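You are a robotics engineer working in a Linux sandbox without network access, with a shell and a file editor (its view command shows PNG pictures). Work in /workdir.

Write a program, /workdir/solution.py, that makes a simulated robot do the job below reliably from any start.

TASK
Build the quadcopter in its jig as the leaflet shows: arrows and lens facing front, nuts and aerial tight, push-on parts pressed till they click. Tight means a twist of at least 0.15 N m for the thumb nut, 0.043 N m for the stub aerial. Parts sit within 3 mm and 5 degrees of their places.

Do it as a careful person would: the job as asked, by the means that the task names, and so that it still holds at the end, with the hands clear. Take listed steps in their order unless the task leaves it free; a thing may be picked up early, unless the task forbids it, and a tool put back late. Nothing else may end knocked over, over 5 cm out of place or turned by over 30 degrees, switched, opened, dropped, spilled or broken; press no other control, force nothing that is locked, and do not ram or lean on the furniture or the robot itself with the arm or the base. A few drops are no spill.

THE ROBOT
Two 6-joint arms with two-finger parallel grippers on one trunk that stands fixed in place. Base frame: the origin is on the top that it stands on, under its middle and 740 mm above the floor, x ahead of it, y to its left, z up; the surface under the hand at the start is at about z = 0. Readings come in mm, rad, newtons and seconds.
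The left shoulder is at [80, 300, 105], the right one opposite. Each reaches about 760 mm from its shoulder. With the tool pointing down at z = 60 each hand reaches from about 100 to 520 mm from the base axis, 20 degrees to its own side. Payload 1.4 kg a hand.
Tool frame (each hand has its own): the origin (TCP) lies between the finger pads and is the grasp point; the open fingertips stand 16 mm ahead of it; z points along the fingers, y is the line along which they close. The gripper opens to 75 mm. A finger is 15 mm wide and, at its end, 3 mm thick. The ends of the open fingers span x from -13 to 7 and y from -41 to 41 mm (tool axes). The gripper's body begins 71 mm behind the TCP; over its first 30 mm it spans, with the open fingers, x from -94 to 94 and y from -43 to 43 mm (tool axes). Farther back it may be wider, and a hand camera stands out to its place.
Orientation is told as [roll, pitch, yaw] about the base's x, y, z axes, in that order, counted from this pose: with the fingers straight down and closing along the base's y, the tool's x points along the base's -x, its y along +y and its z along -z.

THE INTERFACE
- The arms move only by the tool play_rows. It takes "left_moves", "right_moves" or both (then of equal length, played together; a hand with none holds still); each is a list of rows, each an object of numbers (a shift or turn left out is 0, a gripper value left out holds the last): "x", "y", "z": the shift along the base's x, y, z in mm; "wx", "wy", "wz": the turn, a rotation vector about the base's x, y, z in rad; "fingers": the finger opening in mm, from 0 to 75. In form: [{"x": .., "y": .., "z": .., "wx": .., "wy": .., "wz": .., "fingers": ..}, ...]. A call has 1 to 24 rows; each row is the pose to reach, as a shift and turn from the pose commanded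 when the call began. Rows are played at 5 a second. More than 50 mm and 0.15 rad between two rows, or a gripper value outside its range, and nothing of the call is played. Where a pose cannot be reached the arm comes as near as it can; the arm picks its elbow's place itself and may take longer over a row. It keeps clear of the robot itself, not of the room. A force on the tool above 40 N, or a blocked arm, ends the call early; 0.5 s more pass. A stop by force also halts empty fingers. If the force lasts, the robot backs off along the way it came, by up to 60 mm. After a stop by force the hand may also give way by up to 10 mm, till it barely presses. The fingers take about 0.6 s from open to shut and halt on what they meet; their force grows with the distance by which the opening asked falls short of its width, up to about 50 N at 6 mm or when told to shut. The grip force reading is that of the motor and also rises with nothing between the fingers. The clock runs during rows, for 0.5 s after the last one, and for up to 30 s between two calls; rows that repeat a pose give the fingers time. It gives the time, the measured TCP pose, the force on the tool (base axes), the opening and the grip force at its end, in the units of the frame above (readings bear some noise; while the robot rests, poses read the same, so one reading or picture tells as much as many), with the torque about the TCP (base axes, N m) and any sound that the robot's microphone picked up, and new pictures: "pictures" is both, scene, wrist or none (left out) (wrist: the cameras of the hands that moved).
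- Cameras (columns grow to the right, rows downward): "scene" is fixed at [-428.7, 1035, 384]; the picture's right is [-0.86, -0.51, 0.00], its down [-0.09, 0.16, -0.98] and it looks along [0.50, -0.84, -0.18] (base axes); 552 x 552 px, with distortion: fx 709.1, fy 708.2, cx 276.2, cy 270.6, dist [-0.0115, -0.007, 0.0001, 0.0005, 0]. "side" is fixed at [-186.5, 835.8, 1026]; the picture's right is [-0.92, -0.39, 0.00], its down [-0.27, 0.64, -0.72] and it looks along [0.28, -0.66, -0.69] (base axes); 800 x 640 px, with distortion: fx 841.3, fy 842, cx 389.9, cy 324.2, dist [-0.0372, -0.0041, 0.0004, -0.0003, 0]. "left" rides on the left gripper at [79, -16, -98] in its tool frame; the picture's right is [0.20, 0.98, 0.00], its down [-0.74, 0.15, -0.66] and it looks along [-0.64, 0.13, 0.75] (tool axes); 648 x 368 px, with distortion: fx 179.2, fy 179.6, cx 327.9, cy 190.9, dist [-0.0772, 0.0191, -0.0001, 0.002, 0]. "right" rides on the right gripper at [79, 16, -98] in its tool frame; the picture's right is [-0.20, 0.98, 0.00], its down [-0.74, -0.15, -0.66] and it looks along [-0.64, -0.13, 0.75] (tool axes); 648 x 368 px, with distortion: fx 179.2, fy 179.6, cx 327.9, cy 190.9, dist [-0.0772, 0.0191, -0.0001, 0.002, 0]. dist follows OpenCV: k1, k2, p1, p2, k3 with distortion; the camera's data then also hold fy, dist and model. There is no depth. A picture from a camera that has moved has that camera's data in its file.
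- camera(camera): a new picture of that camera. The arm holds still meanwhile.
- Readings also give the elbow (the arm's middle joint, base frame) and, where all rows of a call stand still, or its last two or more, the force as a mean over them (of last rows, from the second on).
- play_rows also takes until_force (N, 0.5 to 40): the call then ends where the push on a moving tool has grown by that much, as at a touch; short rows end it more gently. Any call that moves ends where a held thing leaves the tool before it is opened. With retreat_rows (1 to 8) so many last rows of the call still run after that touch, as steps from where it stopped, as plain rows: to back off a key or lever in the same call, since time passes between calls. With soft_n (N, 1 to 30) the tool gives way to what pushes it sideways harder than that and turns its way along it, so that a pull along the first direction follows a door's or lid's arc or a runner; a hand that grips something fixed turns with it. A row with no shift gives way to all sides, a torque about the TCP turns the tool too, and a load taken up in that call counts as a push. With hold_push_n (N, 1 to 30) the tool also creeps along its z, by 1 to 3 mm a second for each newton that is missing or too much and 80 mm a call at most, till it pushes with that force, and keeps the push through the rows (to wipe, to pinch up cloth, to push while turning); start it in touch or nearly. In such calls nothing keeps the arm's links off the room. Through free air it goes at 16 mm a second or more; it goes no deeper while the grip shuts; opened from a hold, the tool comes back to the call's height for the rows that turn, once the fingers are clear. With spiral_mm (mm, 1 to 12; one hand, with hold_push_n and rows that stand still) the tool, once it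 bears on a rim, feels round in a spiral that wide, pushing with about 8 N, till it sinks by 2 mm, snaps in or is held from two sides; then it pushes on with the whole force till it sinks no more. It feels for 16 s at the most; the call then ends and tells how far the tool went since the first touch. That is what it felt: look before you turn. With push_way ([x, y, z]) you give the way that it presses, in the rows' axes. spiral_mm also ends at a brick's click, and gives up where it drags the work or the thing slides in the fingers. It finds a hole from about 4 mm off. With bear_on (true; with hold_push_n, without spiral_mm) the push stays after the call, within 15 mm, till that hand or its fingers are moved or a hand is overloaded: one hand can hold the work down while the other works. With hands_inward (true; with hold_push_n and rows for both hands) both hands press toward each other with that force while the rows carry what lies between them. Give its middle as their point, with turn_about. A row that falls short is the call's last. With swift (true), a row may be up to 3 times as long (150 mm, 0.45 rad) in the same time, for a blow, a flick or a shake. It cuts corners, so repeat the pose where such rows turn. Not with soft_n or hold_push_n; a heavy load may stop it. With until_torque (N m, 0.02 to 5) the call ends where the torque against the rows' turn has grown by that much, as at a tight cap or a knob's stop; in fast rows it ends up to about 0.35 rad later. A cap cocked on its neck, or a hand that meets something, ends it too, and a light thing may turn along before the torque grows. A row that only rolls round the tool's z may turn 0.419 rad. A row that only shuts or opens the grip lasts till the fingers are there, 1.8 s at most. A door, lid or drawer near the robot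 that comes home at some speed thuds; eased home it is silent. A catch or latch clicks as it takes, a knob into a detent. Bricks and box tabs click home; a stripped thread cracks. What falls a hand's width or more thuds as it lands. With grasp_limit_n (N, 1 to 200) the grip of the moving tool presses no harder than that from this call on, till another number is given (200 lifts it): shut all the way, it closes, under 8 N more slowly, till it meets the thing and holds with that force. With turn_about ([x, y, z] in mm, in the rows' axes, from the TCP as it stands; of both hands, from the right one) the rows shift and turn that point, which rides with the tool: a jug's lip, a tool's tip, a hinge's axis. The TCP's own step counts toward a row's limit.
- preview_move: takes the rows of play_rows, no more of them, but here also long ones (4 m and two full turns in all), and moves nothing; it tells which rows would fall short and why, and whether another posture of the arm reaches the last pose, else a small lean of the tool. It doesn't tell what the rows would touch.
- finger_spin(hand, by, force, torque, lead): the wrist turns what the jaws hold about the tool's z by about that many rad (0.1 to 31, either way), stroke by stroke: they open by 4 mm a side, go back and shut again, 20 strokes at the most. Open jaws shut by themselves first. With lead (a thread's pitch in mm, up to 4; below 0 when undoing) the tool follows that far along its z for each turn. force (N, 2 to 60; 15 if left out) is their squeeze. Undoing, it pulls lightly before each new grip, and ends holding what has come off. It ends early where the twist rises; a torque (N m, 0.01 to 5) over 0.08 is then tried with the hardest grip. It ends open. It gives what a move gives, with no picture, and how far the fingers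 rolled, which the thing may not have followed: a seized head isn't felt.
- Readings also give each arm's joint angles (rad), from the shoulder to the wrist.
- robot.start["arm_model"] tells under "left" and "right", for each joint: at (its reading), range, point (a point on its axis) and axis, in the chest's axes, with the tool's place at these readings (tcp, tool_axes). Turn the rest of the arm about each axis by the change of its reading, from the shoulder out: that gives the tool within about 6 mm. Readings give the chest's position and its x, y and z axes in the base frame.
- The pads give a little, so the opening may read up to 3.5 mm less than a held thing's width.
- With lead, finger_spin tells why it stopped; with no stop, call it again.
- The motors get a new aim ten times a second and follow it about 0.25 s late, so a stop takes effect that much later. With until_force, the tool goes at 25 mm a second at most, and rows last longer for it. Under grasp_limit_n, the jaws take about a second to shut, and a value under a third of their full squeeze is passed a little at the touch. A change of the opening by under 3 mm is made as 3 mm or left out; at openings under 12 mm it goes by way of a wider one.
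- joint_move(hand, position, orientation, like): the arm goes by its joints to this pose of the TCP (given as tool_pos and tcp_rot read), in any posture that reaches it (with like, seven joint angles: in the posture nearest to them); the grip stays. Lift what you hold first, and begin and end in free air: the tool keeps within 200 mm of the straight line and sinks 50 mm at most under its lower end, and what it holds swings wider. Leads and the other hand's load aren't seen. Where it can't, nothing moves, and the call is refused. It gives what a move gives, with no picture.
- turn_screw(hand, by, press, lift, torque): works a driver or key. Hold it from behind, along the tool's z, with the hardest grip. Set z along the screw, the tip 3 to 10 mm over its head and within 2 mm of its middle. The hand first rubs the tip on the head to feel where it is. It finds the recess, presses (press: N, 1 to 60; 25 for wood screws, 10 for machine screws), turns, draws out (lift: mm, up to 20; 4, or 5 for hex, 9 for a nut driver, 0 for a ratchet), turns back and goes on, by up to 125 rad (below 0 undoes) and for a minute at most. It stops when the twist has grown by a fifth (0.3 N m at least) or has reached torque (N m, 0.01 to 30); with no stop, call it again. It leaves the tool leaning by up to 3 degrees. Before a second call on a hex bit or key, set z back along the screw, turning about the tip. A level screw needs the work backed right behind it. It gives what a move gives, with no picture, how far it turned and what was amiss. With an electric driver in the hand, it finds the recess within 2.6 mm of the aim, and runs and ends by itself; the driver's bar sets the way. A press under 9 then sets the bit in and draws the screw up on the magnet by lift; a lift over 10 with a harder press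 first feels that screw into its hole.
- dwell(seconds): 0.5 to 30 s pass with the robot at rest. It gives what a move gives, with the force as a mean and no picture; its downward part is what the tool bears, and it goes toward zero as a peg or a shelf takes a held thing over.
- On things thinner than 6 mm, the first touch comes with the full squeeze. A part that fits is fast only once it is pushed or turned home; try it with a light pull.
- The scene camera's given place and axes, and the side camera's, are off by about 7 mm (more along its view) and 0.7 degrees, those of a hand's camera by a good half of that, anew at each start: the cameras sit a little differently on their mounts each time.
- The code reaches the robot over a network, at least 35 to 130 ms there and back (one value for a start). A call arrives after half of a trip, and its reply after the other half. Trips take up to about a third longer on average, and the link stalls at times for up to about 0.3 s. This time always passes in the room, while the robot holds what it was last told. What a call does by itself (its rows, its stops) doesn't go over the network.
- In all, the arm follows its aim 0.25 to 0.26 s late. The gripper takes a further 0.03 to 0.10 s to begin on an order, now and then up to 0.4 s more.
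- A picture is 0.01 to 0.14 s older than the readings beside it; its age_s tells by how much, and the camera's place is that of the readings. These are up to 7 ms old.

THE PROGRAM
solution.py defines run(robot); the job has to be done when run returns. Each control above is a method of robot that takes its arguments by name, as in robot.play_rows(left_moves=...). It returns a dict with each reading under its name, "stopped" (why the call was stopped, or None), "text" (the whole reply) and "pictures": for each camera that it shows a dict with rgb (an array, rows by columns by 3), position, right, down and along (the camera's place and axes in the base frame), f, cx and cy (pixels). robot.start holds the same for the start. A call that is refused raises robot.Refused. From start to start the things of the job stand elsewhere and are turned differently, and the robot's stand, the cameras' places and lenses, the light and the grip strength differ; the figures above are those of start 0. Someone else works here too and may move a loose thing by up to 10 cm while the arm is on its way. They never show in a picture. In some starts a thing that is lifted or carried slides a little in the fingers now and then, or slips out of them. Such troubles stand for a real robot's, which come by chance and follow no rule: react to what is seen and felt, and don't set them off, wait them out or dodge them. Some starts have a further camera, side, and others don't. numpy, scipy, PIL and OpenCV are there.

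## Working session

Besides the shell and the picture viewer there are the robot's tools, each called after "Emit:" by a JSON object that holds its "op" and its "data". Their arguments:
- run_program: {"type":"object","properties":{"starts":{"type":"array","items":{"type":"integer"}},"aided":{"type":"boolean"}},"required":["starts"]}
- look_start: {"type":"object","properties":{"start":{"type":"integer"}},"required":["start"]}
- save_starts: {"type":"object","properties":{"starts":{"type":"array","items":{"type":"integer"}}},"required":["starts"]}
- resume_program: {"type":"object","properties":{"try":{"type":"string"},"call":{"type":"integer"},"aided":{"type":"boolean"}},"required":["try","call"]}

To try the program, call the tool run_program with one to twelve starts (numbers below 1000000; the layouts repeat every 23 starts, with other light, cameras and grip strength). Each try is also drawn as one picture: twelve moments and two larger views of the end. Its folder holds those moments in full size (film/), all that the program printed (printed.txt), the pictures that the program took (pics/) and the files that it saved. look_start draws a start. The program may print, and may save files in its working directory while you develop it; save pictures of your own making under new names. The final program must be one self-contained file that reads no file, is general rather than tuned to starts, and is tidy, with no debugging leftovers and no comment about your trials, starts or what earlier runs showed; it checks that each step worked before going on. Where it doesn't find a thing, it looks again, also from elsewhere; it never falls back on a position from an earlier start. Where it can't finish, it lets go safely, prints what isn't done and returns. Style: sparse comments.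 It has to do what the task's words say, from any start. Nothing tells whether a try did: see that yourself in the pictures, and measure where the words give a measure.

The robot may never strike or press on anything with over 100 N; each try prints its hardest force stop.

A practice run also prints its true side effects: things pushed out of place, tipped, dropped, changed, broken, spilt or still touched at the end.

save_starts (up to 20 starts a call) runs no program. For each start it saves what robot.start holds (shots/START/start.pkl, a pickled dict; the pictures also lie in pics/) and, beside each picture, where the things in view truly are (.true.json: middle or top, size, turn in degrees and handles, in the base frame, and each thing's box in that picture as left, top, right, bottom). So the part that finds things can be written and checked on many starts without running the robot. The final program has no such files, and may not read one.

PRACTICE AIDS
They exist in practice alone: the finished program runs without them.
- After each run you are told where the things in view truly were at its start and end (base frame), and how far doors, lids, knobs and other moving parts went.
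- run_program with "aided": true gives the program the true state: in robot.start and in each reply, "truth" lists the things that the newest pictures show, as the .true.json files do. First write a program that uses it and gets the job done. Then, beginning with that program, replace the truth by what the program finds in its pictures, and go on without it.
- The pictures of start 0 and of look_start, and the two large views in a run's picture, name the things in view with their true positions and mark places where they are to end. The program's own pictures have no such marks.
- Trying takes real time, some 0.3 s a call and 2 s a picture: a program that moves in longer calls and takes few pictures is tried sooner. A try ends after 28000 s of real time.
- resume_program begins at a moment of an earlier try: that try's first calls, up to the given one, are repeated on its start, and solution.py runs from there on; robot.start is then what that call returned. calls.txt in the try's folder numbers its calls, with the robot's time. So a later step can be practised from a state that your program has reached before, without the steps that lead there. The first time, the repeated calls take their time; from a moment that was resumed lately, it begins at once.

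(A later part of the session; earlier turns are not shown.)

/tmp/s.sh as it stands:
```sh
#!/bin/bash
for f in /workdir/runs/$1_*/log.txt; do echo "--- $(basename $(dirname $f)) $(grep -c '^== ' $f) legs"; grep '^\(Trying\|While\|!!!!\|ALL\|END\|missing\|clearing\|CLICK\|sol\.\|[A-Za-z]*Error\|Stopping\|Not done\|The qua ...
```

Emit:
{"op": "run_program", "data": {"starts": [93,100,103,105,108,109,111,112,96,98,107,114], "aided": true}}

```text
start 93: the program ran to its end; ended at 2271 s after 1184 calls; force stops 0; side effects: none; picture: runs/045_start93/film.png
truly, at the start (base frame, mm): motor arm middle [236.0, -12.0, 14.0], turned -106.0 degrees; motor arm middle [333.0, 321.0, 14.0], turned 145.0 degrees; motor arm middle [382.0, 220.0, 14.0], turned -14.0 degrees; motor arm middle [208.0, 124.0, 14.0], turned 154.0 degrees; power board middle [333.0, -106.0, 10.0], turned -91.0 degrees; small battery middle [116.0, 391.0, 13.0], turned -82.0 degrees; thumb nut middle [235.0, 354.0, 10.0], turned -125.0 degrees; thumb nut middle [181.0, 483.0, 10.0], turned -85.0 degrees; thumb nut middle [457.0, 442.0, 10.0], turned -105.0 degrees; thumb nut middle [337.0, 451.0, 10.0], turned -168.0 degrees; flight controller middle [232.0, -259.0, 5.0], turned 54.0 degrees; dome cover middle [620.0, -245.0, 20.0], turned -177.0 degrees; nose camera middle [610.0, 368.0, 12.0], turned 178.0 degrees; stub aerial middle [428.0, 509.0, 21.0], turned -118.0 degrees; positioning puck middle [302.0, -226.0, 12.0], turned -26.0 degrees; teal propeller middle [141.0, -91.0, 9.0], turned 129.0 degrees
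truly, at the end (base frame, mm): motor arm middle [332.0, 122.0, 44.0], turned 135.0 degrees; motor arm middle [331.0, 17.0, 44.0], turned -135.0 degrees; motor arm middle [437.0, 16.0, 44.0], turned -45.0 degrees; motor arm middle [437.0, 123.0, 44.0], turned 46.0 degrees; power board middle [385.0, 70.0, 44.0], turned -90.0 degrees; small battery middle [453.0, 69.0, 43.0], turned 90.0 degrees; thumb nut middle [419.0, 104.0, 47.0], turned -125.0 degrees; thumb nut middle [351.0, 36.0, 47.0], turned -25.0 degrees; thumb nut middle [419.0, 36.0, 47.0], turned -179.0 degrees; thumb nut middle [351.0, 104.0, 47.0], turned 39.0 degrees; flight controller middle [385.0, 70.0, 54.0], turned -90.0 degrees; dome cover middle [384.0, 68.0, 58.0], turned -89.0 degrees; nose camera middle [318.0, 70.0, 42.0], turned -90.0 degrees; stub aerial middle [385.0, 10.0, 57.0], turned 167.0 degrees; positioning puck middle [385.0, 130.0, 47.0], turned -157.0 degrees; teal propeller middle [464.0, -11.0, 60.0], turned 135.0 degrees

start 100: the program ran to its end; ended at 2062 s after 1063 calls; force stops 0; side effects: none; picture: runs/045_start100/film.png
truly, at the start (base frame, mm): motor arm middle [439.0, 394.0, 14.0], turned 90.0 degrees; motor arm middle [173.0, -28.0, 14.0], turned 145.0 degrees; motor arm middle [445.0, 101.0, 14.0], turned -7.0 degrees; motor arm middle [440.0, 214.0, 14.0], turned 133.0 degrees; power board middle [304.0, -212.0, 10.0], turned 91.0 degrees; small battery middle [277.0, 229.0, 13.0], turned -70.0 degrees; thumb nut middle [173.0, 230.0, 10.0], turned -92.0 degrees; thumb nut middle [220.0, 374.0, 10.0], turned -105.0 degrees; thumb nut middle [354.0, 290.0, 10.0], turned -74.0 degrees; thumb nut middle [216.0, 280.0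, 10.0], turned -128.0 degrees; flight controller middle [380.0, -400.0, 5.0], turned -175.0 degrees; dome cover middle [580.0, -340.0, 20.0], turned -159.0 degrees; nose camera middle [589.0, 274.0, 12.0], turned -107.0 degrees; stub aerial middle [529.0, 341.0, 7.0], turned -138.0 degrees; positioning puck middle [438.0, -174.0, 12.0], turned -19.0 degrees; teal propeller middle [349.0, -305.0, 9.0], turned -29.0 degrees
truly, at the end (base frame, mm): motor arm middle [437.0, 23.0, 44.0], turned 46.0 degrees; motor arm middle [437.0, -83.0, 44.0], turned -46.0 degrees; motor arm middle [331.0, -82.0, 44.0], turned -137.0 degrees; motor arm middle [333.0, 23.0, 44.0], turned 134.0 degrees; power board middle [385.0, -30.0, 44.0], turned -91.0 degrees; small battery middle [453.0, -30.0, 43.0], turned -90.0 degrees; thumb nut middle [351.0, 4.0, 47.0], turned -96.0 degrees; thumb nut middle [419.0, -64.0, 47.0], turned 164.0 degrees; thumb nut middle [419.0, 4.0, 47.0], turned -130.0 degrees; thumb nut middle [351.0, -64.0, 47.0], turned 74.0 degrees; flight controller middle [385.0, -30.0, 54.0], turned -91.0 degrees; dome cover middle [385.0, -30.0, 58.0], turned -159.0 degrees; nose camera middle [318.0, -29.0, 42.0], turned -91.0 degrees; stub aerial middle [384.0, -90.0, 57.0], turned 160.0 degrees; positioning puck middle [386.0, 30.0, 47.0], turned -147.0 degrees; teal propeller middle [463.0, -111.0, 60.0], turned 134.0 degrees

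start 103: the program ran to its end; ended at 2120 s after 1105 calls; force stops 0; side effects: none; picture: runs/045_start103/film.png
truly, at the start (base frame, mm): motor arm middle [210.0, 119.0, 14.0], turned 168.0 degrees; motor arm middle [141.0, 250.0, 14.0], turned 100.0 degrees; motor arm middle [354.0, 135.0, 14.0], turned 87.0 degrees; motor arm middle [524.0, 270.0, 14.0], turned 145.0 degrees; power board middle [339.0, -258.0, 10.0], turned -108.0 degrees; small battery middle [419.0, 269.0, 13.0], turned -164.0 degrees; thumb nut middle [257.0, 221.0, 10.0], turned 19.0 degrees; thumb nut middle [244.0, 349.0, 10.0], turned 38.0 degrees; thumb nut middle [351.0, 243.0, 10.0], turned -82.0 degrees; thumb nut middle [306.0, 290.0, 10.0], turned -85.0 degrees; flight controller middle [649.0, -477.0, 5.0], turned -141.0 degrees; dome cover middle [352.0, -386.0, 20.0], turned 3.0 degrees; nose camera middle [352.0, 355.0, 12.0], turned 19.0 degrees; stub aerial middle [425.0, 360.0, 7.0], turned 154.0 degrees; positioning puck middle [463.0, -371.0, 12.0], turned 140.0 degrees; teal propeller middle [159.0, -64.0, 9.0], turned 57.0 degrees
truly, at the end (base frame, mm): motor arm middle [438.0, -28.0, 44.0], turned 44.0 degrees; motor arm middle [334.0, -26.0, 44.0], turned 131.0 degrees; motor arm middle [437.0, -133.0, 44.0], turned -46.0 degrees; motor arm middle [332.0, -133.0, 44.0], turned -135.0 degrees; power board middle [384.0, -80.0, 44.0], turned -90.0 degrees; small battery middle [454.0, -81.0, 43.0], turned 90.0 degrees; thumb nut middle [351.0, -114.0, 47.0], turned -85.0 degrees; thumb nut middle [351.0, -46.0, 47.0], turned -21.0 degrees; thumb nut middle [419.0, -46.0, 47.0], turned -136.0 degrees; thumb nut middle [419.0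, -114.0, 47.0], turned 89.0 degrees; flight controller middle [384.0, -80.0, 54.0], turned -90.0 degrees; dome cover middle [384.0, -80.0, 58.0], turned 16.0 degrees; nose camera middle [319.0, -80.0, 42.0], turned -90.0 degrees; stub aerial middle [385.0, -140.0, 57.0], turned -93.0 degrees; positioning puck middle [385.0, -20.0, 47.0], turned 9.0 degrees; teal propeller middle [464.0, -161.0, 60.0], turned 135.0 degrees

start 105: the program ran to its end; ended at 2149 s after 1130 calls; force stops 0; side effects: none; picture: runs/045_start105/film.png
truly, at the start (base frame, mm): motor arm middle [603.0, 293.0, 14.0], turned 54.0 degrees; motor arm middle [276.0, 121.0, 14.0], turned 49.0 degrees; motor arm middle [394.0, 123.0, 14.0], turned 81.0 degrees; motor arm middle [461.0, 88.0, 14.0], turned -76.0 degrees; power board middle [140.0, -168.0, 10.0], turned 121.0 degrees; small battery middle [462.0, 212.0, 13.0], turned 169.0 degrees; thumb nut middle [224.0, 265.0, 10.0], turned 133.0 degrees; thumb nut middle [274.0, 365.0, 10.0], turned -92.0 degrees; thumb nut middle [243.0, 213.0, 10.0], turned -58.0 degrees; thumb nut middle [362.0, 363.0, 10.0], turned -84.0 degrees; flight controller middle [220.0, -525.0, 5.0], turned 122.0 degrees; dome cover middle [284.0, -246.0, 20.0], turned 101.0 degrees; nose camera middle [502.0, 290.0, 12.0], turned 174.0 degrees; stub aerial middle [365.0, 267.0, 21.0], turned -105.0 degrees; positioning puck middle [271.0, -334.0, 12.0], turned 118.0 degrees; teal propeller middle [442.0, -236.0, 9.0], turned 146.0 degrees
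truly, at the end (base frame, mm): motor arm middle [332.0, -133.0, 44.0], turned -136.0 degrees; motor arm middle [438.0, -27.0, 44.0], turned 45.0 degrees; motor arm middle [437.0, -134.0, 44.0], turned -46.0 degrees; motor arm middle [333.0, -26.0, 44.0], turned 134.0 degrees; power board middle [385.0, -80.0, 44.0], turned -91.0 degrees; small battery middle [453.0, -80.0, 43.0], turned -90.0 degrees; thumb nut middle [351.0, -46.0, 47.0], turned 16.0 degrees; thumb nut middle [419.0, -114.0, 47.0], turned 110.0 degrees; thumb nut middle [351.0, -114.0, 47.0], turned 62.0 degrees; thumb nut middle [419.0, -46.0, 47.0], turned -167.0 degrees; flight controller middle [385.0, -80.0, 54.0], turned -91.0 degrees; dome cover middle [385.0, -80.0, 58.0], turned -144.0 degrees; nose camera middle [318.0, -79.0, 42.0], turned -90.0 degrees; stub aerial middle [384.0, -140.0, 57.0], turned 148.0 degrees; positioning puck middle [386.0, -20.0, 47.0], turned 105.0 degrees; teal propeller middle [464.0, -161.0, 60.0], turned -45.0 degrees

start 108: the program ran to its end; ended at 2191 s after 1177 calls; force stops 0; side effects: none; picture: runs/045_start108/film.png
truly, at the start (base frame, mm): motor arm middle [184.0, 88.0, 14.0], turned 151.0 degrees; motor arm middle [380.0, 316.0, 14.0], turned -174.0 degrees; motor arm middle [212.0, 322.0, 14.0], turned 110.0 degrees; motor arm middle [445.0, 236.0, 14.0], turned 128.0 degrees; power board middle [215.0, -20.0, 10.0], turned 72.0 degrees; small battery middle [454.0, 486.0, 13.0], turned -174.0 degrees; thumb nut middle [271.0, 321.0, 10.0], turned -101.0 degrees; thumb nut middle [180.0, 427.0, 10.0], turned -90.0 degrees; thumb nut middle [385.0, 411.0, 10.0], turned -84.0 degrees; thumb nut middle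 [284.0, 511.0, 10.0], turned -83.0 degrees; flight controller middle [472.0, -248.0, 5.0], turned -124.0 degrees; dome cover middle [224.0, -339.0, 20.0], turned -81.0 degrees; nose camera middle [177.0, 478.0, 12.0], turned -139.0 degrees; stub aerial middle [493.0, 390.0, 7.0], turned 157.0 degrees; positioning puck middle [345.0, -222.0, 12.0], turned 100.0 degrees; teal propeller middle [472.0, -389.0, 9.0], turned -27.0 degrees
truly, at the end (base frame, mm): motor arm middle [438.0, 123.0, 44.0], turned 45.0 degrees; motor arm middle [332.0, 17.0, 44.0], turned -135.0 degrees; motor arm middle [437.0, 17.0, 44.0], turned -45.0 degrees; motor arm middle [333.0, 123.0, 44.0], turned 134.0 degrees; power board middle [384.0, 70.0, 44.0], turned -91.0 degrees; small battery middle [453.0, 69.0, 43.0], turned -90.0 degrees; thumb nut middle [419.0, 104.0, 47.0], turned -92.0 degrees; thumb nut middle [351.0, 36.0, 47.0], turned -142.0 degrees; thumb nut middle [419.0, 36.0, 47.0], turned 177.0 degrees; thumb nut middle [351.0, 104.0, 47.0], turned -178.0 degrees; flight controller middle [384.0, 70.0, 54.0], turned -91.0 degrees; dome cover middle [384.0, 70.0, 58.0], turned 128.0 degrees; nose camera middle [318.0, 71.0, 42.0], turned -90.0 degrees; stub aerial middle [384.0, 10.0, 57.0], turned 59.0 degrees; positioning puck middle [385.0, 130.0, 47.0], turned -12.0 degrees; teal propeller middle [307.0, 151.0, 60.0], turned -45.0 degrees

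start 109: the program ran to its end; ended at 2111 s after 1101 calls; force stops 0; side effects: none; picture: runs/045_start109/film.png
truly, at the start (base frame, mm): motor arm middle [124.0, -42.0, 14.0], turned -61.0 degrees; motor arm middle [404.0, 135.0, 14.0], turned 127.0 degrees; motor arm middle [218.0, -133.0, 14.0], turned 62.0 degrees; motor arm middle [231.0, 30.0, 14.0], turned 27.0 degrees; power board middle [305.0, -260.0, 10.0], turned -168.0 degrees; small battery middle [117.0, 148.0, 13.0], turned -129.0 degrees; thumb nut middle [372.0, 217.0, 10.0], turned -118.0 degrees; thumb nut middle [188.0, 232.0, 10.0], turned -106.0 degrees; thumb nut middle [273.0, 272.0, 10.0], turned 47.0 degrees; thumb nut middle [248.0, 326.0, 10.0], turned -106.0 degrees; flight controller middle [573.0, -379.0, 5.0], turned 161.0 degrees; dome cover middle [271.0, -499.0, 20.0], turned -167.0 degrees; nose camera middle [272.0, 125.0, 12.0], turned -31.0 degrees; stub aerial middle [459.0, 282.0, 21.0], turned -58.0 degrees; positioning puck middle [451.0, -417.0, 12.0], turned 42.0 degrees; teal propeller middle [319.0, -398.0, 9.0], turned 51.0 degrees
truly, at the end (base frame, mm): motor arm middle [332.0, -133.0, 44.0], turned -136.0 degrees; motor arm middle [334.0, -27.0, 44.0], turned 132.0 degrees; motor arm middle [438.0, -29.0, 44.0], turned 44.0 degrees; motor arm middle [437.0, -133.0, 44.0], turned -46.0 degrees; power board middle [384.0, -81.0, 44.0], turned -90.0 degrees; small battery middle [454.0, -80.0, 43.0], turned 90.0 degrees; thumb nut middle [419.0, -46.0, 47.0], turned -173.0 degrees; thumb nut middle [419.0, -114.0, 47.0], turned -30.0 degrees; thumb nut middle [351.0, -115.0, 47.0], turned -70.0 degrees; thumb nut middle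 [351.0, -47.0, 47.0], turned 171.0 degrees; flight controller middle [384.0, -81.0, 54.0], turned -90.0 degrees; dome cover middle [384.0, -81.0, 58.0], turned -39.0 degrees; nose camera middle [318.0, -81.0, 42.0], turned -90.0 degrees; stub aerial middle [385.0, -140.0, 57.0], turned -162.0 degrees; positioning puck middle [385.0, -20.0, 47.0], turned 111.0 degrees; teal propeller middle [463.0, -161.0, 60.0], turned 135.0 degrees

start 111: the program ran to its end; ended at 1995 s after 1016 calls; force stops 0; side effects: none; picture: runs/045_start111/film.png
truly, at the start (base frame, mm): motor arm middle [270.0, 179.0, 14.0], turned -165.0 degrees; motor arm middle [401.0, 233.0, 14.0], turned 4.0 degrees; motor arm middle [165.0, 276.0, 14.0], turned -123.0 degrees; motor arm middle [123.0, 427.0, 14.0], turned 66.0 degrees; power board middle [140.0, 130.0, 10.0], turned -101.0 degrees; small battery middle [363.0, 333.0, 13.0], turned -165.0 degrees; thumb nut middle [217.0, 358.0, 10.0], turned -111.0 degrees; thumb nut middle [209.0, 420.0, 10.0], turned 31.0 degrees; thumb nut middle [256.0, 307.0, 10.0], turned -176.0 degrees; thumb nut middle [295.0, 385.0, 10.0], turned -101.0 degrees; flight controller middle [495.0, -459.0, 5.0], turned 15.0 degrees; dome cover middle [185.0, -162.0, 20.0], turned 126.0 degrees; nose camera middle [298.0, 449.0, 12.0], turned 25.0 degrees; stub aerial middle [449.0, 421.0, 21.0], turned -111.0 degrees; positioning puck middle [384.0, -308.0, 12.0], turned -81.0 degrees; teal propeller middle [196.0, -366.0, 9.0], turned 10.0 degrees
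truly, at the end (base frame, mm): motor arm middle [387.0, 73.0, 44.0], turned 45.0 degrees; motor arm middle [388.0, -33.0, 44.0], turned -44.0 degrees; motor arm middle [282.0, -34.0, 44.0], turned -135.0 degrees; motor arm middle [284.0, 73.0, 44.0], turned 132.0 degrees; power board middle [334.0, 20.0, 44.0], turned -90.0 degrees; small battery middle [403.0, 20.0, 43.0], turned 91.0 degrees; thumb nut middle [301.0, 54.0, 47.0], turned -173.0 degrees; thumb nut middle [301.0, -14.0, 47.0], turned 21.0 degrees; thumb nut middle [369.0, -14.0, 47.0], turned 81.0 degrees; thumb nut middle [369.0, 54.0, 47.0], turned -36.0 degrees; flight controller middle [334.0, 20.0, 54.0], turned -90.0 degrees; dome cover middle [334.0, 20.0, 58.0], turned -55.0 degrees; nose camera middle [268.0, 20.0, 42.0], turned -90.0 degrees; stub aerial middle [335.0, -40.0, 57.0], turned -170.0 degrees; positioning puck middle [335.0, 80.0, 47.0], turned 174.0 degrees; teal propeller middle [415.0, -60.0, 60.0], turned 137.0 degrees

start 112: the program ran to its end; ended at 2086 s after 1105 calls; force stops 0; side effects: none; picture: runs/045_start112/film.png
truly, at the start (base frame, mm): motor arm middle [236.0, -70.0, 14.0], turned -79.0 degrees; motor arm middle [471.0, 178.0, 14.0], turned 4.0 degrees; motor arm middle [141.0, 218.0, 14.0], turned -111.0 degrees; motor arm middle [356.0, 86.0, 14.0], turned 170.0 degrees; power board middle [100.0, -61.0, 10.0], turned -90.0 degrees; small battery middle [638.0, 203.0, 13.0], turned 12.0 degrees; thumb nut middle [321.0, 162.0, 10.0], turned -82.0 degrees; thumb nut middle [278.0, 311.0, 10.0], turned -3.0 degrees; thumb nut middle [250.0, 144.0, 10.0], turned -76.0 degrees; thumb nut middle [316.0, 238.0, 10.0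], turned 149.0 degrees; flight controller middle [313.0, -216.0, 5.0], turned -74.0 degrees; dome cover middle [245.0, -461.0, 20.0], turned -68.0 degrees; nose camera middle [253.0, 95.0, 12.0], turned -154.0 degrees; stub aerial middle [377.0, 302.0, 21.0], turned -60.0 degrees; positioning puck middle [393.0, -456.0, 12.0], turned -105.0 degrees; teal propeller middle [398.0, -258.0, 9.0], turned 93.0 degrees
truly, at the end (base frame, mm): motor arm middle [437.0, -133.0, 44.0], turned -46.0 degrees; motor arm middle [331.0, -132.0, 44.0], turned -136.0 degrees; motor arm middle [334.0, -27.0, 44.0], turned 133.0 degrees; motor arm middle [438.0, -27.0, 44.0], turned 45.0 degrees; power board middle [384.0, -79.0, 44.0], turned -91.0 degrees; small battery middle [453.0, -81.0, 43.0], turned -91.0 degrees; thumb nut middle [419.0, -46.0, 47.0], turned -122.0 degrees; thumb nut middle [351.0, -46.0, 47.0], turned -132.0 degrees; thumb nut middle [419.0, -114.0, 47.0], turned -156.0 degrees; thumb nut middle [351.0, -114.0, 47.0], turned 82.0 degrees; flight controller middle [384.0, -79.0, 54.0], turned -91.0 degrees; dome cover middle [384.0, -79.0, 58.0], turned -23.0 degrees; nose camera middle [318.0, -79.0, 42.0], turned -91.0 degrees; stub aerial middle [384.0, -140.0, 57.0], turned 15.0 degrees; positioning puck middle [386.0, -20.0, 47.0], turned -20.0 degrees; teal propeller middle [307.0, 2.0, 60.0], turned 134.0 degrees

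start 96: the program ran to its end; ended at 2150 s after 1072 calls; force stops 0; side effects: none; picture: runs/045_start96/film.png
truly, at the start (base frame, mm): motor arm middle [202.0, 23.0, 14.0], turned -120.0 degrees; motor arm middle [317.0, 288.0, 14.0], turned 35.0 degrees; motor arm middle [371.0, 174.0, 14.0], turned -3.0 degrees; motor arm middle [542.0, 320.0, 14.0], turned -42.0 degrees; power board middle [217.0, -205.0, 10.0], turned 127.0 degrees; small battery middle [244.0, 178.0, 13.0], turned -141.0 degrees; thumb nut middle [191.0, 323.0, 10.0], turned -77.0 degrees; thumb nut middle [136.0, 398.0, 10.0], turned -36.0 degrees; thumb nut middle [403.0, 357.0, 10.0], turned -100.0 degrees; thumb nut middle [318.0, 414.0, 10.0], turned -91.0 degrees; flight controller middle [249.0, -68.0, 5.0], turned -158.0 degrees; dome cover middle [380.0, -388.0, 20.0], turned -167.0 degrees; nose camera middle [507.0, 459.0, 12.0], turned -81.0 degrees; stub aerial middle [371.0, 454.0, 21.0], turned -110.0 degrees; positioning puck middle [392.0, -145.0, 12.0], turned -171.0 degrees; teal propeller middle [280.0, -431.0, 9.0], turned -26.0 degrees
truly, at the end (base frame, mm): motor arm middle [437.0, -33.0, 44.0], turned -46.0 degrees; motor arm middle [438.0, 72.0, 44.0], turned 44.0 degrees; motor arm middle [332.0, -33.0, 44.0], turned -134.0 degrees; motor arm middle [332.0, 73.0, 44.0], turned 135.0 degrees; power board middle [385.0, 20.0, 44.0], turned -91.0 degrees; small battery middle [453.0, 20.0, 43.0], turned -90.0 degrees; thumb nut middle [351.0, -14.0, 47.0], turned 108.0 degrees; thumb nut middle [351.0, 54.0, 47.0], turned 176.0 degrees; thumb nut middle [419.0, -14.0, 47.0], turned 142.0 degrees; thumb nut middle [419.0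, 54.0, 47.0], turned 172.0 degrees; flight controller middle [385.0, 20.0, 54.0], turned -91.0 degrees; dome cover middle [385.0, 20.0, 58.0], turned -65.0 degrees; nose camera middle [318.0, 21.0, 42.0], turned -90.0 degrees; stub aerial middle [384.0, -40.0, 57.0], turned 175.0 degrees; positioning puck middle [385.0, 80.0, 47.0], turned 132.0 degrees; teal propeller middle [305.0, 100.0, 60.0], turned 136.0 degrees

start 98: the program ran to its end; ended at 1247 s after 431 calls; force stops 0; side effects: none; picture: runs/045_start98/film.png
truly, at the start (base frame, mm): motor arm middle [213.0, 114.0, 14.0], turned -40.0 degrees; motor arm middle [560.0, 380.0, 14.0], turned 180.0 degrees; motor arm middle [426.0, 205.0, 14.0], turned -110.0 degrees; motor arm middle [539.0, 256.0, 14.0], turned -19.0 degrees; power board middle [142.0, -169.0, 10.0], turned 75.0 degrees; small battery middle [152.0, 222.0, 13.0], turned -55.0 degrees; thumb nut middle [352.0, 272.0, 10.0], turned -71.0 degrees; thumb nut middle [270.0, 376.0, 10.0], turned -90.0 degrees; thumb nut middle [363.0, 324.0, 10.0], turned -67.0 degrees; thumb nut middle [292.0, 443.0, 10.0], turned -119.0 degrees; flight controller middle [409.0, -202.0, 5.0], turned 167.0 degrees; dome cover middle [275.0, -335.0, 20.0], turned -25.0 degrees; nose camera middle [356.0, 183.0, 12.0], turned -165.0 degrees; stub aerial middle [263.0, 310.0, 7.0], turned 79.0 degrees; positioning puck middle [388.0, -149.0, 12.0], turned -17.0 degrees; teal propeller middle [226.0, -82.0, 9.0], turned -14.0 degrees
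truly, at the end (base frame, mm): motor arm middle [438.0, 73.0, 44.0], turned 45.0 degrees; motor arm middle [332.0, -33.0, 44.0], turned -136.0 degrees; motor arm middle [396.0, 190.0, 29.0], turned -163.0 degrees; motor arm middle [437.0, -33.0, 44.0], turned -45.0 degrees; power board middle [142.0, -169.0, 10.0], turned 75.0 degrees; small battery middle [152.0, 222.0, 13.0], turned -55.0 degrees; thumb nut middle [352.0, 272.0, 10.0], turned -71.0 degrees; thumb nut middle [270.0, 376.0, 10.0], turned -90.0 degrees; thumb nut middle [363.0, 324.0, 10.0], turned -67.0 degrees; thumb nut middle [292.0, 443.0, 10.0], turned -119.0 degrees; flight controller middle [409.0, -202.0, 5.0], turned 167.0 degrees; dome cover middle [275.0, -335.0, 20.0], turned -25.0 degrees; nose camera middle [356.0, 183.0, 12.0], turned -165.0 degrees; stub aerial middle [263.0, 310.0, 7.0], turned 79.0 degrees; positioning puck middle [388.0, -149.0, 12.0], turned -17.0 degrees; teal propeller middle [226.0, -82.0, 9.0], turned -14.0 degrees

start 107: the program ran to its end; ended at 2519 s after 1334 calls; force stops 0; side effects: none; picture: runs/045_start107/film.png
truly, at the start (base frame, mm): motor arm middle [139.0, 176.0, 14.0], turned -82.0 degrees; motor arm middle [447.0, 211.0, 14.0], turned -93.0 degrees; motor arm middle [118.0, 418.0, 14.0], turned -29.0 degrees; motor arm middle [568.0, 310.0, 14.0], turned 137.0 degrees; power board middle [485.0, -305.0, 10.0], turned 174.0 degrees; small battery middle [482.0, 383.0, 13.0], turned -76.0 degrees; thumb nut middle [295.0, 275.0, 10.0], turned -42.0 degrees; thumb nut middle [283.0, 424.0, 10.0], turned -6.0 degrees; thumb nut middle [369.0, 223.0, 10.0], turned 144.0 degrees; thumb nut middle [200.0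, 383.0, 10.0], turned -77.0 degrees; flight controller middle [257.0, -173.0, 5.0], turned 133.0 degrees; dome cover middle [127.0, -156.0, 20.0], turned 106.0 degrees; nose camera middle [559.0, 446.0, 12.0], turned -20.0 degrees; stub aerial middle [380.0, 444.0, 21.0], turned -60.0 degrees; positioning puck middle [407.0, -101.0, 12.0], turned -167.0 degrees; teal propeller middle [181.0, 19.0, 9.0], turned -118.0 degrees
truly, at the end (base frame, mm): motor arm middle [332.0, -33.0, 44.0], turned -135.0 degrees; motor arm middle [438.0, 72.0, 44.0], turned 44.0 degrees; motor arm middle [437.0, -33.0, 44.0], turned -46.0 degrees; motor arm middle [335.0, 74.0, 44.0], turned 131.0 degrees; power board middle [385.0, 20.0, 44.0], turned -90.0 degrees; small battery middle [454.0, 20.0, 43.0], turned -90.0 degrees; thumb nut middle [419.0, 54.0, 47.0], turned -99.0 degrees; thumb nut middle [419.0, -14.0, 47.0], turned -169.0 degrees; thumb nut middle [351.0, -14.0, 47.0], turned 61.0 degrees; thumb nut middle [351.0, 54.0, 47.0], turned 112.0 degrees; flight controller middle [385.0, 20.0, 54.0], turned -91.0 degrees; dome cover middle [385.0, 20.0, 58.0], turned 106.0 degrees; nose camera middle [319.0, 21.0, 42.0], turned -90.0 degrees; stub aerial middle [384.0, -40.0, 57.0], turned -136.0 degrees; positioning puck middle [386.0, 80.0, 47.0], turned 82.0 degrees; teal propeller middle [233.0, 43.0, 7.0], turned 150.0 degrees

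start 114: the program ran to its end; ended at 2243 s after 1164 calls; force stops 0; side effects: none; picture: runs/045_start114/film.png
truly, at the start (base frame, mm): motor arm middle [270.0, 77.0, 14.0], turned 69.0 degrees; motor arm middle [491.0, 218.0, 14.0], turned 139.0 degrees; motor arm middle [95.0, 59.0, 14.0], turned -2.0 degrees; motor arm middle [190.0, 205.0, 14.0], turned 75.0 degrees; power board middle [148.0, -60.0, 10.0], turned -48.0 degrees; small battery middle [371.0, 140.0, 13.0], turned 7.0 degrees; thumb nut middle [260.0, 269.0, 10.0], turned -72.0 degrees; thumb nut middle [285.0, 349.0, 10.0], turned -8.0 degrees; thumb nut middle [284.0, 201.0, 10.0], turned -83.0 degrees; thumb nut middle [337.0, 242.0, 10.0], turned -128.0 degrees; flight controller middle [170.0, -431.0, 5.0], turned -90.0 degrees; dome cover middle [268.0, -278.0, 20.0], turned -97.0 degrees; nose camera middle [430.0, 336.0, 12.0], turned -172.0 degrees; stub aerial middle [408.0, 235.0, 21.0], turned -106.0 degrees; positioning puck middle [399.0, -251.0, 12.0], turned 126.0 degrees; teal propeller middle [130.0, -474.0, 9.0], turned 7.0 degrees
truly, at the end (base frame, mm): motor arm middle [437.0, -28.0, 44.0], turned 46.0 degrees; motor arm middle [331.0, -132.0, 44.0], turned -136.0 degrees; motor arm middle [333.0, -26.0, 44.0], turned 133.0 degrees; motor arm middle [436.0, -134.0, 44.0], turned -46.0 degrees; power board middle [385.0, -80.0, 44.0], turned -91.0 degrees; small battery middle [453.0, -82.0, 43.0], turned -91.0 degrees; thumb nut middle [351.0, -114.0, 47.0], turned -148.0 degrees; thumb nut middle [351.0, -46.0, 47.0], turned 158.0 degrees; thumb nut middle [419.0, -114.0, 47.0], turned -44.0 degrees; thumb nut middle [419.0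, -46.0, 47.0], turned 84.0 degrees; dome cover middle [385.0, -80.0, 58.0], turned -13.0 degrees; nose camera middle [318.0, -79.0, 42.0], turned -90.0 degrees; stub aerial middle [384.0, -140.0, 57.0], turned 147.0 degrees; positioning puck middle [386.0, -20.0, 47.0], turned 25.0 degrees; teal propeller middle [307.0, 2.0, 60.0], turned -47.0 degrees; orange propeller middle [464.0, 0.0, 60.0], turned -134.0 degrees
```

```bash
cd /workdir; cp -r src /tmp/src045; /tmp/s.sh 045; grep askew runs/045*/log.txt | cut -c1-150
```

```text
--- 045_start100 24 legs
      1 missing []
      1 clearing teal propeller [ 490. -119.    7.] None 6.951636475219641
      1 Trying again: the motor arm is not where it was.
      1 Trying again: the nose camera has slid in the fingers.
      1 ALL DONE []
      1 END t 2062 cpu 198 rss 273
--- 045_start103 30 legs
      1 missing []
      1 ALL DONE []
      1 END t 2120 cpu 169 rss 271
--- 045_start105 29 legs
      1 missing []
      1 Trying again: the flight controller has slid in the fingers.
      1 Trying again: the orange propeller has slipped out.
      1 ALL DONE []
      1 END t 2149 cpu 158 rss 272
--- 045_start107 27 legs
      1 missing []
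      1 Trying again: the left hand has met something.
      1 Trying again: the nose camera has slid in the fingers.
      2 Trying again: the teal propeller does not go into its place.
      1 !!!! GIVEUP no teal propeller is within reach
      1 ALL DONE ['the teal propeller cannot be seen in its place']
      1 END t 2519 cpu 178 rss 285
--- 045_start108 28 legs
      1 missing []
      1 Trying again: the motor arm has slipped out.
      1 Trying again: the dome cover has slid in the fingers.
      1 Trying again: something has been moved.
      1 Trying again: the positioning puck has slipped out.
      1 Trying again: the teal propeller has slipped out.
      1 ALL DONE []
      1 END t 2192 cpu 188 rss 272
--- 045_start109 26 legs
      1 missing []
      1 Trying again: the dome cover has slid in the fingers.
      1 ALL DONE []
      1 END t 2111 cpu 160 rss 270
--- 045_start111 22 legs
      1 missing []
      1 Trying again: the left hand has met something.
      1 ALL DONE []
      1 END t 1995 cpu 145 rss 270
--- 045_start112 27 legs
      1 missing []
      1 Trying again: the thumb nut has slipped out.
      1 ALL DONE []
      1 END t 2086 cpu 158 rss 267
--- 045_start114 28 legs
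      1 missing []
      1 Trying again: the right hand has met something.
      1 Trying again: the positioning puck is not where it was.
      1 Trying again: the teal propeller has slid in the fingers.
      1 ALL DONE []
      1 END t 2243 cpu 180 rss 268
--- 045_start93 30 legs
      1 missing []
      1 Trying again: the thumb nut is not where it was.
      1 Trying again: the left arm was held up on its way.
      1 ALL DONE ['the dome cover has not clicked']
      1 END t 2271 cpu 166 rss 270
--- 045_start96 26 legs
      1 missing []
      1 ALL DONE []
      1 END t 2150 cpu 162 rss 279
--- 045_start98 4 legs
      1 missing []
      1 Trying again: the motor arm has slipped out.
      1 !!!! GIVEUP no motor arm is to be found
      1 sol.GiveUp: no motor arm is to be found
      1 END t 1247 cpu 628 rss 270
runs/045_start100/log.txt:askew [2.3 2.6 1.1 2.4] [ 2.3 -2.4  1.  -2.4] [ 0.1 -0.4  0.   0.  -0.  -0.7]
runs/045_start100/log.txt:askew [1.7 0.6 0.5 1.4] [ 1.7 -0.5 -0.4 -1.3] [-0.  -0.2  0.   0.  -0.  -0.6]
runs/045_start103/log.txt:askew [0.8 0.8 0.4 0.6] [-0.7 -0.5  0.4 -0.6] [ 0.1 -0.1 -0.   0.   0.  -0.6]
runs/045_start105/log.txt:askew [2.9 3.2 1.  2.5] [ 2.8  3.2  0.9 -2.5] [ 0.  -0.4 -0.   0.  -0.  -0.7]
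runs/045_start105/log.txt:askew [0.3 0.6 0.6 0.8] [ 0.3 -0.6  0.5 -0.8] [ 0.2 -0.1 -0.  -0.  -0.  -0.7]
runs/045_start107/log.txt:askew [0.2 3.1 1.4 1.3] [-0.1  3.   1.4  1.2] [-0.1 -0.2 -0.   0.  -0.  -0.7]
runs/045_start107/log.txt:askew [0.3 0.4 1.4 1.7] [-0.3  0.1  1.4  1.4] [-0.1 -0.1  0.  -0.  -0.  -0.7]
runs/045_start108/log.txt:askew [1.3 4.1 0.8 1. ] [ 1.3  4.  -0.8 -1. ] [ 0.  -0.2 -0.   0.  -0.  -0.7]
runs/045_start108/log.txt:askew [1.1 0.7 0.3 2.8] [ 1.1  0.4 -0.1 -2.7] [ 0.1 -0.3 -0.   0.  -0.  -0.6]
runs/045_start108/log.txt:askew [0.8 0.5 0.6 1.5] [ 0.8  0.2  0.6 -1.5] [-0.  -0.2 -0.   0.  -0.  -0.6]
runs/045_start109/log.txt:askew [0.8 3.7 1.1 0.7] [-0.7  3.6  1.1  0.7] [ 0.1 -0.2  0.   0.  -0.  -0.8]
runs/045_start109/log.txt:askew [1.6 1.2 0.4 0.4] [-1.5 -1.1  0.4  0.4] [ 0.2 -0.1  0.  -0.  -0.  -0.7]
runs/045_start111/log.txt:askew [0.2 4.1 2.1 0.8] [0.1 4.1 2.1 0.7] [ 0.  -0.1 -0.  -0.  -0.  -0.7]
runs/045_start111/log.txt:askew [1.  0.7 0.3 0.7] [ 0.8  0.7 -0.3  0.7] [ 0.1 -0.3 -0.   0.  -0.  -0.6]
runs/045_start112/log.txt:askew [3.2 5.1 0.7 0.3] [ 3.1  5.1  0.7 -0.3] [ 0.  -0.3  0.   0.  -0.  -0.7]
runs/045_start112/log.txt:askew [0.6 0.5 0.2 1.9] [ 0.6  0.5 -0.2 -1.9] [-0.  -0.2  0.  -0.  -0.  -0.7]
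runs/045_start114/log.txt:askew [1.5 0.7 0.9 2.8] [ 1.5  0.7  0.9 -2.8] [-0.  -0.   0.  -0.  -0.  -0.7]
runs/045_start114/log.txt:askew [1.7 0.9 0.2 1.5] [ 1.7 -0.8  0.1 -1.5] [-0.  -0.1  0.  -0.  -0.  -0.7]
runs/045_start93/log.txt:askew [2.2 4.1 1.2 2.8] [ 2.2  4.1 -1.2 -2.8] [-0.  -0.2 -0.   0.  -0.  -0.6]
runs/045_start93/log.txt:askew [0.9 0.5 0.1 0.6] [ 0.7 -0.5  0.1 -0.4] [-0.  -0.2 -0.   0.  -0.  -0.6]
runs/045_start96/log.txt:askew [0.4 3.9 2.5 1.2] [-0.4 -3.9  2.4 -1. ] [-0.3 -0.3  0.   0.  -0.  -0.2]
runs/045_start96/log.txt:askew [0.7 0.4 1.9 0.2] [-0.7  0.2  1.9  0.1] [-0.1 -0.1  0.  -0.  -0.  -0.7]
```

```bash
cd /workdir; for s in 103 109 111 107; do echo "--- $s"; grep '^\(measured\|askew\|## step [5-9] \| straightened\)' runs/045_start$s/log.txt | cut -c1-150; done
```

```text
--- 103
## step 5 call 264 t 493 cpu 70 rss 271
measured motor arm sup 0.43 ext 471 [ 0.2 -0.8  0.   0.  -0.  -0. ]
measured motor arm sup 0.58 ext 663 [-0.8  0.  -0.  -0.  -0.  -0.4]
measured motor arm sup 0.72 ext 436 [ 0.3 -0.3  0.   0.  -0.  -0.2]
measured motor arm sup 0.21 ext 905 [ 0.3  0.5  0.  -0.  -0.   2.3]
measured power board sup 0.57 ext 2128 [-0.6  0.4  0.   0.  -0.   0. ]
askew [0.8 0.8 0.4 0.6] [-0.7 -0.5  0.4 -0.6] [ 0.1 -0.1 -0.   0.   0.  -0.6]
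## step 6 call 334 t 674 cpu 76 rss 271
## step 7 call 421 t 874 cpu 81 rss 271
## step 8 call 514 t 1081 cpu 88 rss 271
measured motor arm sup 0.40 ext 530 [-0.3  0.1  0.  -0.   0.   0.1]
measured motor arm sup 0.51 ext 815 [ 0.  -0.1  0.  -0.  -0.  -0.1]
measured motor arm sup 0.57 ext 559 [-0.1 -0.3  0.  -0.  -0.  -0. ]
measured motor arm sup 0.47 ext 810 [ 2.6  2.5  0.  -0.   0.  -3.9]
measured power board sup 0.44 ext 2165 [-0.1  0.   0.  -0.  -0.  -0. ]
## step 9 call 573 t 1242 cpu 92 rss 271
--- 109
## step 5 call 239 t 461 cpu 77 rss 270
measured motor arm sup 0.28 ext 316 [ 0.3 -0.7 -0.   0.   0.   2. ]
measured motor arm sup 0.64 ext 648 [ 2.2  2.9 -0.  -0.   0.   2.6]
measured motor arm sup 0.79 ext 472 [ 0.8 -0.7  0.   0.  -0.   0.5]
measured motor arm sup 0.23 ext 1030 [-0.5 -0.4  0.  -0.   0.   3.2]
measured power board sup 0.57 ext 2130 [-0.5 -0.5  0.   0.  -0.   0. ]
askew [0.8 3.7 1.1 0.7] [-0.7  3.6  1.1  0.7] [ 0.1 -0.2  0.   0.  -0.  -0.8]
 straightened [ 0.1 -0.9 -0.1  0.   0.  -0.1] gap 22.4 F [-1.8 -1.5  0.1] [-0.1  0.4  0.   0.   0.   0.5]
 straightened [-0.1 -0.1  0.1 -0.2  0.   0. ] gap 22.4 F [0.4 1.6 0.5] [-0.1  0.4  0.   0.   0.   0.5]
 straightened [ 0.2 -0.9  0.  -0.3 -0.1  0.1] gap 22.0 F [-0.6 -0.4 -0.4] [-0.1  0.8 -0.   0.  -0.   1. ]
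 straightened [-0.1  0.3 -0.4  0.1 -0.2 -0.1] gap 22.0 F [-0.2  0.3 -0.3] [-0.1  0.8 -0.   0.  -0.   1. ]
 straightened [-0.8 -0.4 -0.2 -0.   0.2 -0.1] gap 22.0 F [-0.6 -0.4 -1.2] [ 0.1  0.2 -0.  -0.   0.   0.6]
 straightened [ 0.3  0.  -0.3  0.   0.  -0.2] gap 22.4 F [-0.6 -0.9 -0.9] [ 0.1  0.2 -0.  -0.   0.   0.6]
 straightened [ 1.9  2.2 -0.3  0.5 -0.5  0.4] gap 22.4 F [-0.6 -0.8 -1.4] [-0.3 -0.2 -0.   0.   0.   0.9]
 straightened [ 1.6  2.4 -0.2  0.5 -0.4  0.5] gap 22.4 F [-1.8 -1.6 -0.1] [-0.3 -0.2 -0.   0.   0.   0.9]
measured motor arm sup 0.46 ext 333 [ 0.5 -1.6 -0.   0.   0.  -0.1]
measured motor arm sup 0.70 ext 608 [-1.1 -0.5 -0.   0.   0.  -1. ]
measured motor arm sup 0.79 ext 467 [ 0.2 -0.4  0.   0.  -0.  -0.1]
measured motor arm sup 0.24 ext 1042 [-0.1 -0.4  0.   0.   0.   2.7]
measured power board sup 0.57 ext 2109 [ 0.2 -0.2  0.   0.  -0.   0.4]
askew [1.6 1.2 0.4 0.4] [-1.5 -1.1  0.4  0.4] [ 0.2 -0.1  0.  -0.  -0.  -0.7]
## step 6 call 408 t 776 cpu 86 rss 270
## step 7 call 492 t 976 cpu 93 rss 270
## step 8 call 574 t 1168 cpu 100 rss 270
measured motor arm sup 0.45 ext 477 [ 0.9 -0.3 -0.  -0.   0.  -0.8]
measured motor arm sup 0.63 ext 770 [-0.4 -0.2 -0.   0.   0.  -0.3]
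measured motor arm sup 0.74 ext 411 [ 0.   0.5  0.  -0.   0.   0.2]
measured motor arm sup 0.23 ext 931 [ 0.1  0.2 -0.  -0.   0.   1. ]
measured power board sup 0.48 ext 2130 [ 0.1  0.2 -0.  -0.  -0.  -0.1]
## step 9 call 625 t 1317 cpu 103 rss 270
--- 111
## step 5 call 226 t 430 cpu 73 rss 270
measured motor arm sup 0.53 ext 587 [-0.   0.2  0.  -0.   0.   0.2]
measured motor arm sup 0.62 ext 620 [ 2.6  3.2 -0.  -0.   0.   3. ]
measured motor arm sup 0.80 ext 608 [ 1.7 -1.3  0.   0.  -0.   1.4]
measured motor arm sup 0.21 ext 1144 [-0.3 -0.7  0.  -0.   0.   3.2]
measured power board sup 0.58 ext 2167 [-0.5  0.2  0.   0.  -0.  -0.1]
askew [0.2 4.1 2.1 0.8] [0.1 4.1 2.1 0.7] [ 0.  -0.1 -0.  -0.  -0.  -0.7]
 straightened [ 0.2  1.2 -1.3  0.3  0.2  0.1] gap 22.2 F [-1.   0.8 -1.9] [0.01 0.17 0.   0.   0.   0.02]
 straightened [-0.2 -0.1 -0.5  0.4  0.  -0.1] gap 22.2 F [ 1.2 -1.7 -0.8] [0.01 0.17 0.   0.   0.   0.02]
 straightened [ 0.1  0.7  0.2  0.1 -0.2  0. ] gap 22.2 F [-1.4 -0.2  0.1] [ 0.1 -0.   0.   0.   0.   0.2]
 straightened [ 0.8  0.4 -0.   0.2 -0.1  0. ] gap 22.2 F [-0.1  1.5  1.7] [ 0.1 -0.   0.   0.   0.   0.2]
 straightened [ 0.6  0.2 -0.   0.   0.1 -0. ] gap 22.2 F [ 0.4  1.4 -0.3] [0.26 0.04 0.   0.   0.   0.01]
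 straightened [-1.   0.4  0.5 -0.   0.   0. ] gap 22.2 F [1.4 1.5 0.4] [0.26 0.04 0.   0.   0.   0.01]
measured motor arm sup 0.45 ext 400 [-0.2  1.  -0.  -0.   0.   0.8]
measured motor arm sup 0.68 ext 792 [ 0.6  0.4 -0.   0.   0.   0.6]
measured motor arm sup 0.71 ext 479 [-0.2  0.2  0.   0.  -0.  -0.2]
measured motor arm sup 0.23 ext 919 [-0.1  0.1  0.  -0.   0.   0.8]
measured power board sup 0.55 ext 2066 [ 0.3  0.1  0.  -0.  -0.   0.4]
askew [1.  0.7 0.3 0.7] [ 0.8  0.7 -0.3  0.7] [ 0.1 -0.3 -0.   0.  -0.  -0.6]
## step 6 call 401 t 752 cpu 81 rss 270
## step 7 call 451 t 901 cpu 83 rss 270
## step 8 call 508 t 1050 cpu 86 rss 270
measured motor arm sup 0.54 ext 574 [-0.2 -0.3  0.   0.   0.  -0. ]
measured motor arm sup 0.58 ext 615 [ 0.2 -0.3 -0.   0.   0.   0.2]
measured motor arm sup 0.70 ext 583 [ 0.6 -0.7  0.   0.  -0.   0.2]
measured motor arm sup 0.21 ext 1137 [-0.2 -0.   0.   0.   0.   0.4]
measured power board sup 0.48 ext 2132 [-0.1 -0.3 -0.   0.  -0.  -0.1]
## step 9 call 569 t 1209 cpu 90 rss 270
--- 107
## step 5 call 327 t 626 cpu 76 rss 264
measured motor arm sup 0.50 ext 203 [ 0.2  0.1 -0.  -0.   0.   0.3]
measured motor arm sup 0.62 ext 777 [ 1.6  2.7 -0.  -0.   0.   1.9]
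measured motor arm sup 0.71 ext 500 [ 1.2 -0.8  0.   0.   0.   0.6]
measured motor arm sup 0.19 ext 918 [-0.4 -1.3  0.  -0.   0.   3.5]
measured power board sup 0.55 ext 2071 [ 0.4 -0.1  0.  -0.   0.   0.4]
askew [0.2 3.1 1.4 1.3] [-0.1  3.   1.4  1.2] [-0.1 -0.2 -0.   0.  -0.  -0.7]
 straightened [ 0.1 -0.5 -0.3 -0.   0.1 -0.1] gap 22.2 F [-0.6 -1.3 -2.6] [-0.   0.1  0.  -0.   0.   1.3]
 straightened [-1.2  0.5 -0.6 -0.   0.3  0.6] gap 22.2 F [-4.4 -0.4 -3.6] [-0.   0.1  0.  -0.   0.   1.3]
 straightened [-0.4  0.6 -0.4 -0.  -0.   0.1] gap 22.2 F [ 0.5  1.9 -0.3] [ 0.2  0.3  0.  -0.   0.   0.3]
 straightened [ 0.4 -0.1 -0.1  0.   0.   0.1] gap 22.2 F [ 1.4  1.6 -0.1] [ 0.2  0.3  0.  -0.   0.   0.3]
 straightened [-1.1 -0.2 -0.8 -0.1  0.   0.2] gap 22.2 F [ 0.6  0.7 -0.4] [ 0.2  0.2  0.  -0.   0.   0.6]
 straightened [-0.1 -1.   0.7 -0.2  0.2 -0.2] gap 22.2 F [-1.2 -1.6 -2.5] [ 0.2  0.2  0.  -0.   0.   0.6]
measured motor arm sup 0.50 ext 394 [ 0.2 -0.2 -0.   0.   0.   0.5]
measured motor arm sup 0.69 ext 650 [-0.2  0.4 -0.   0.   0.  -0.3]
measured motor arm sup 0.81 ext 456 [ 0.9 -1.   0.   0.   0.   0.8]
measured motor arm sup 0.21 ext 1081 [-0.  -0.3  0.  -0.   0.   1.5]
measured power board sup 0.60 ext 2059 [ 0.2 -0.1 -0.   0.  -0.  -0.1]
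askew [0.3 0.4 1.4 1.7] [-0.3  0.1  1.4  1.4] [-0.1 -0.1  0.  -0.  -0.  -0.7]
## step 6 call 477 t 917 cpu 85 rss 264
## step 7 call 528 t 1064 cpu 88 rss 264
## step 8 call 574 t 1206 cpu 90 rss 264
measured motor arm sup 0.53 ext 205 [ 0.1  0.1 -0.  -0.   0.  -0.3]
measured motor arm sup 0.58 ext 790 [-0.2  0.2 -0.  -0.   0.  -0.1]
measured motor arm sup 0.59 ext 521 [-0.1  0.1  0.   0.   0.  -0.3]
measured motor arm sup 0.24 ext 892 [ 1.8  0.   0.  -0.   0.  -0.5]
measured power board sup 0.43 ext 2074 [-0.2  0.   0.  -0.  -0.   0.1]
## step 9 call 640 t 1370 cpu 94 rss 264
```

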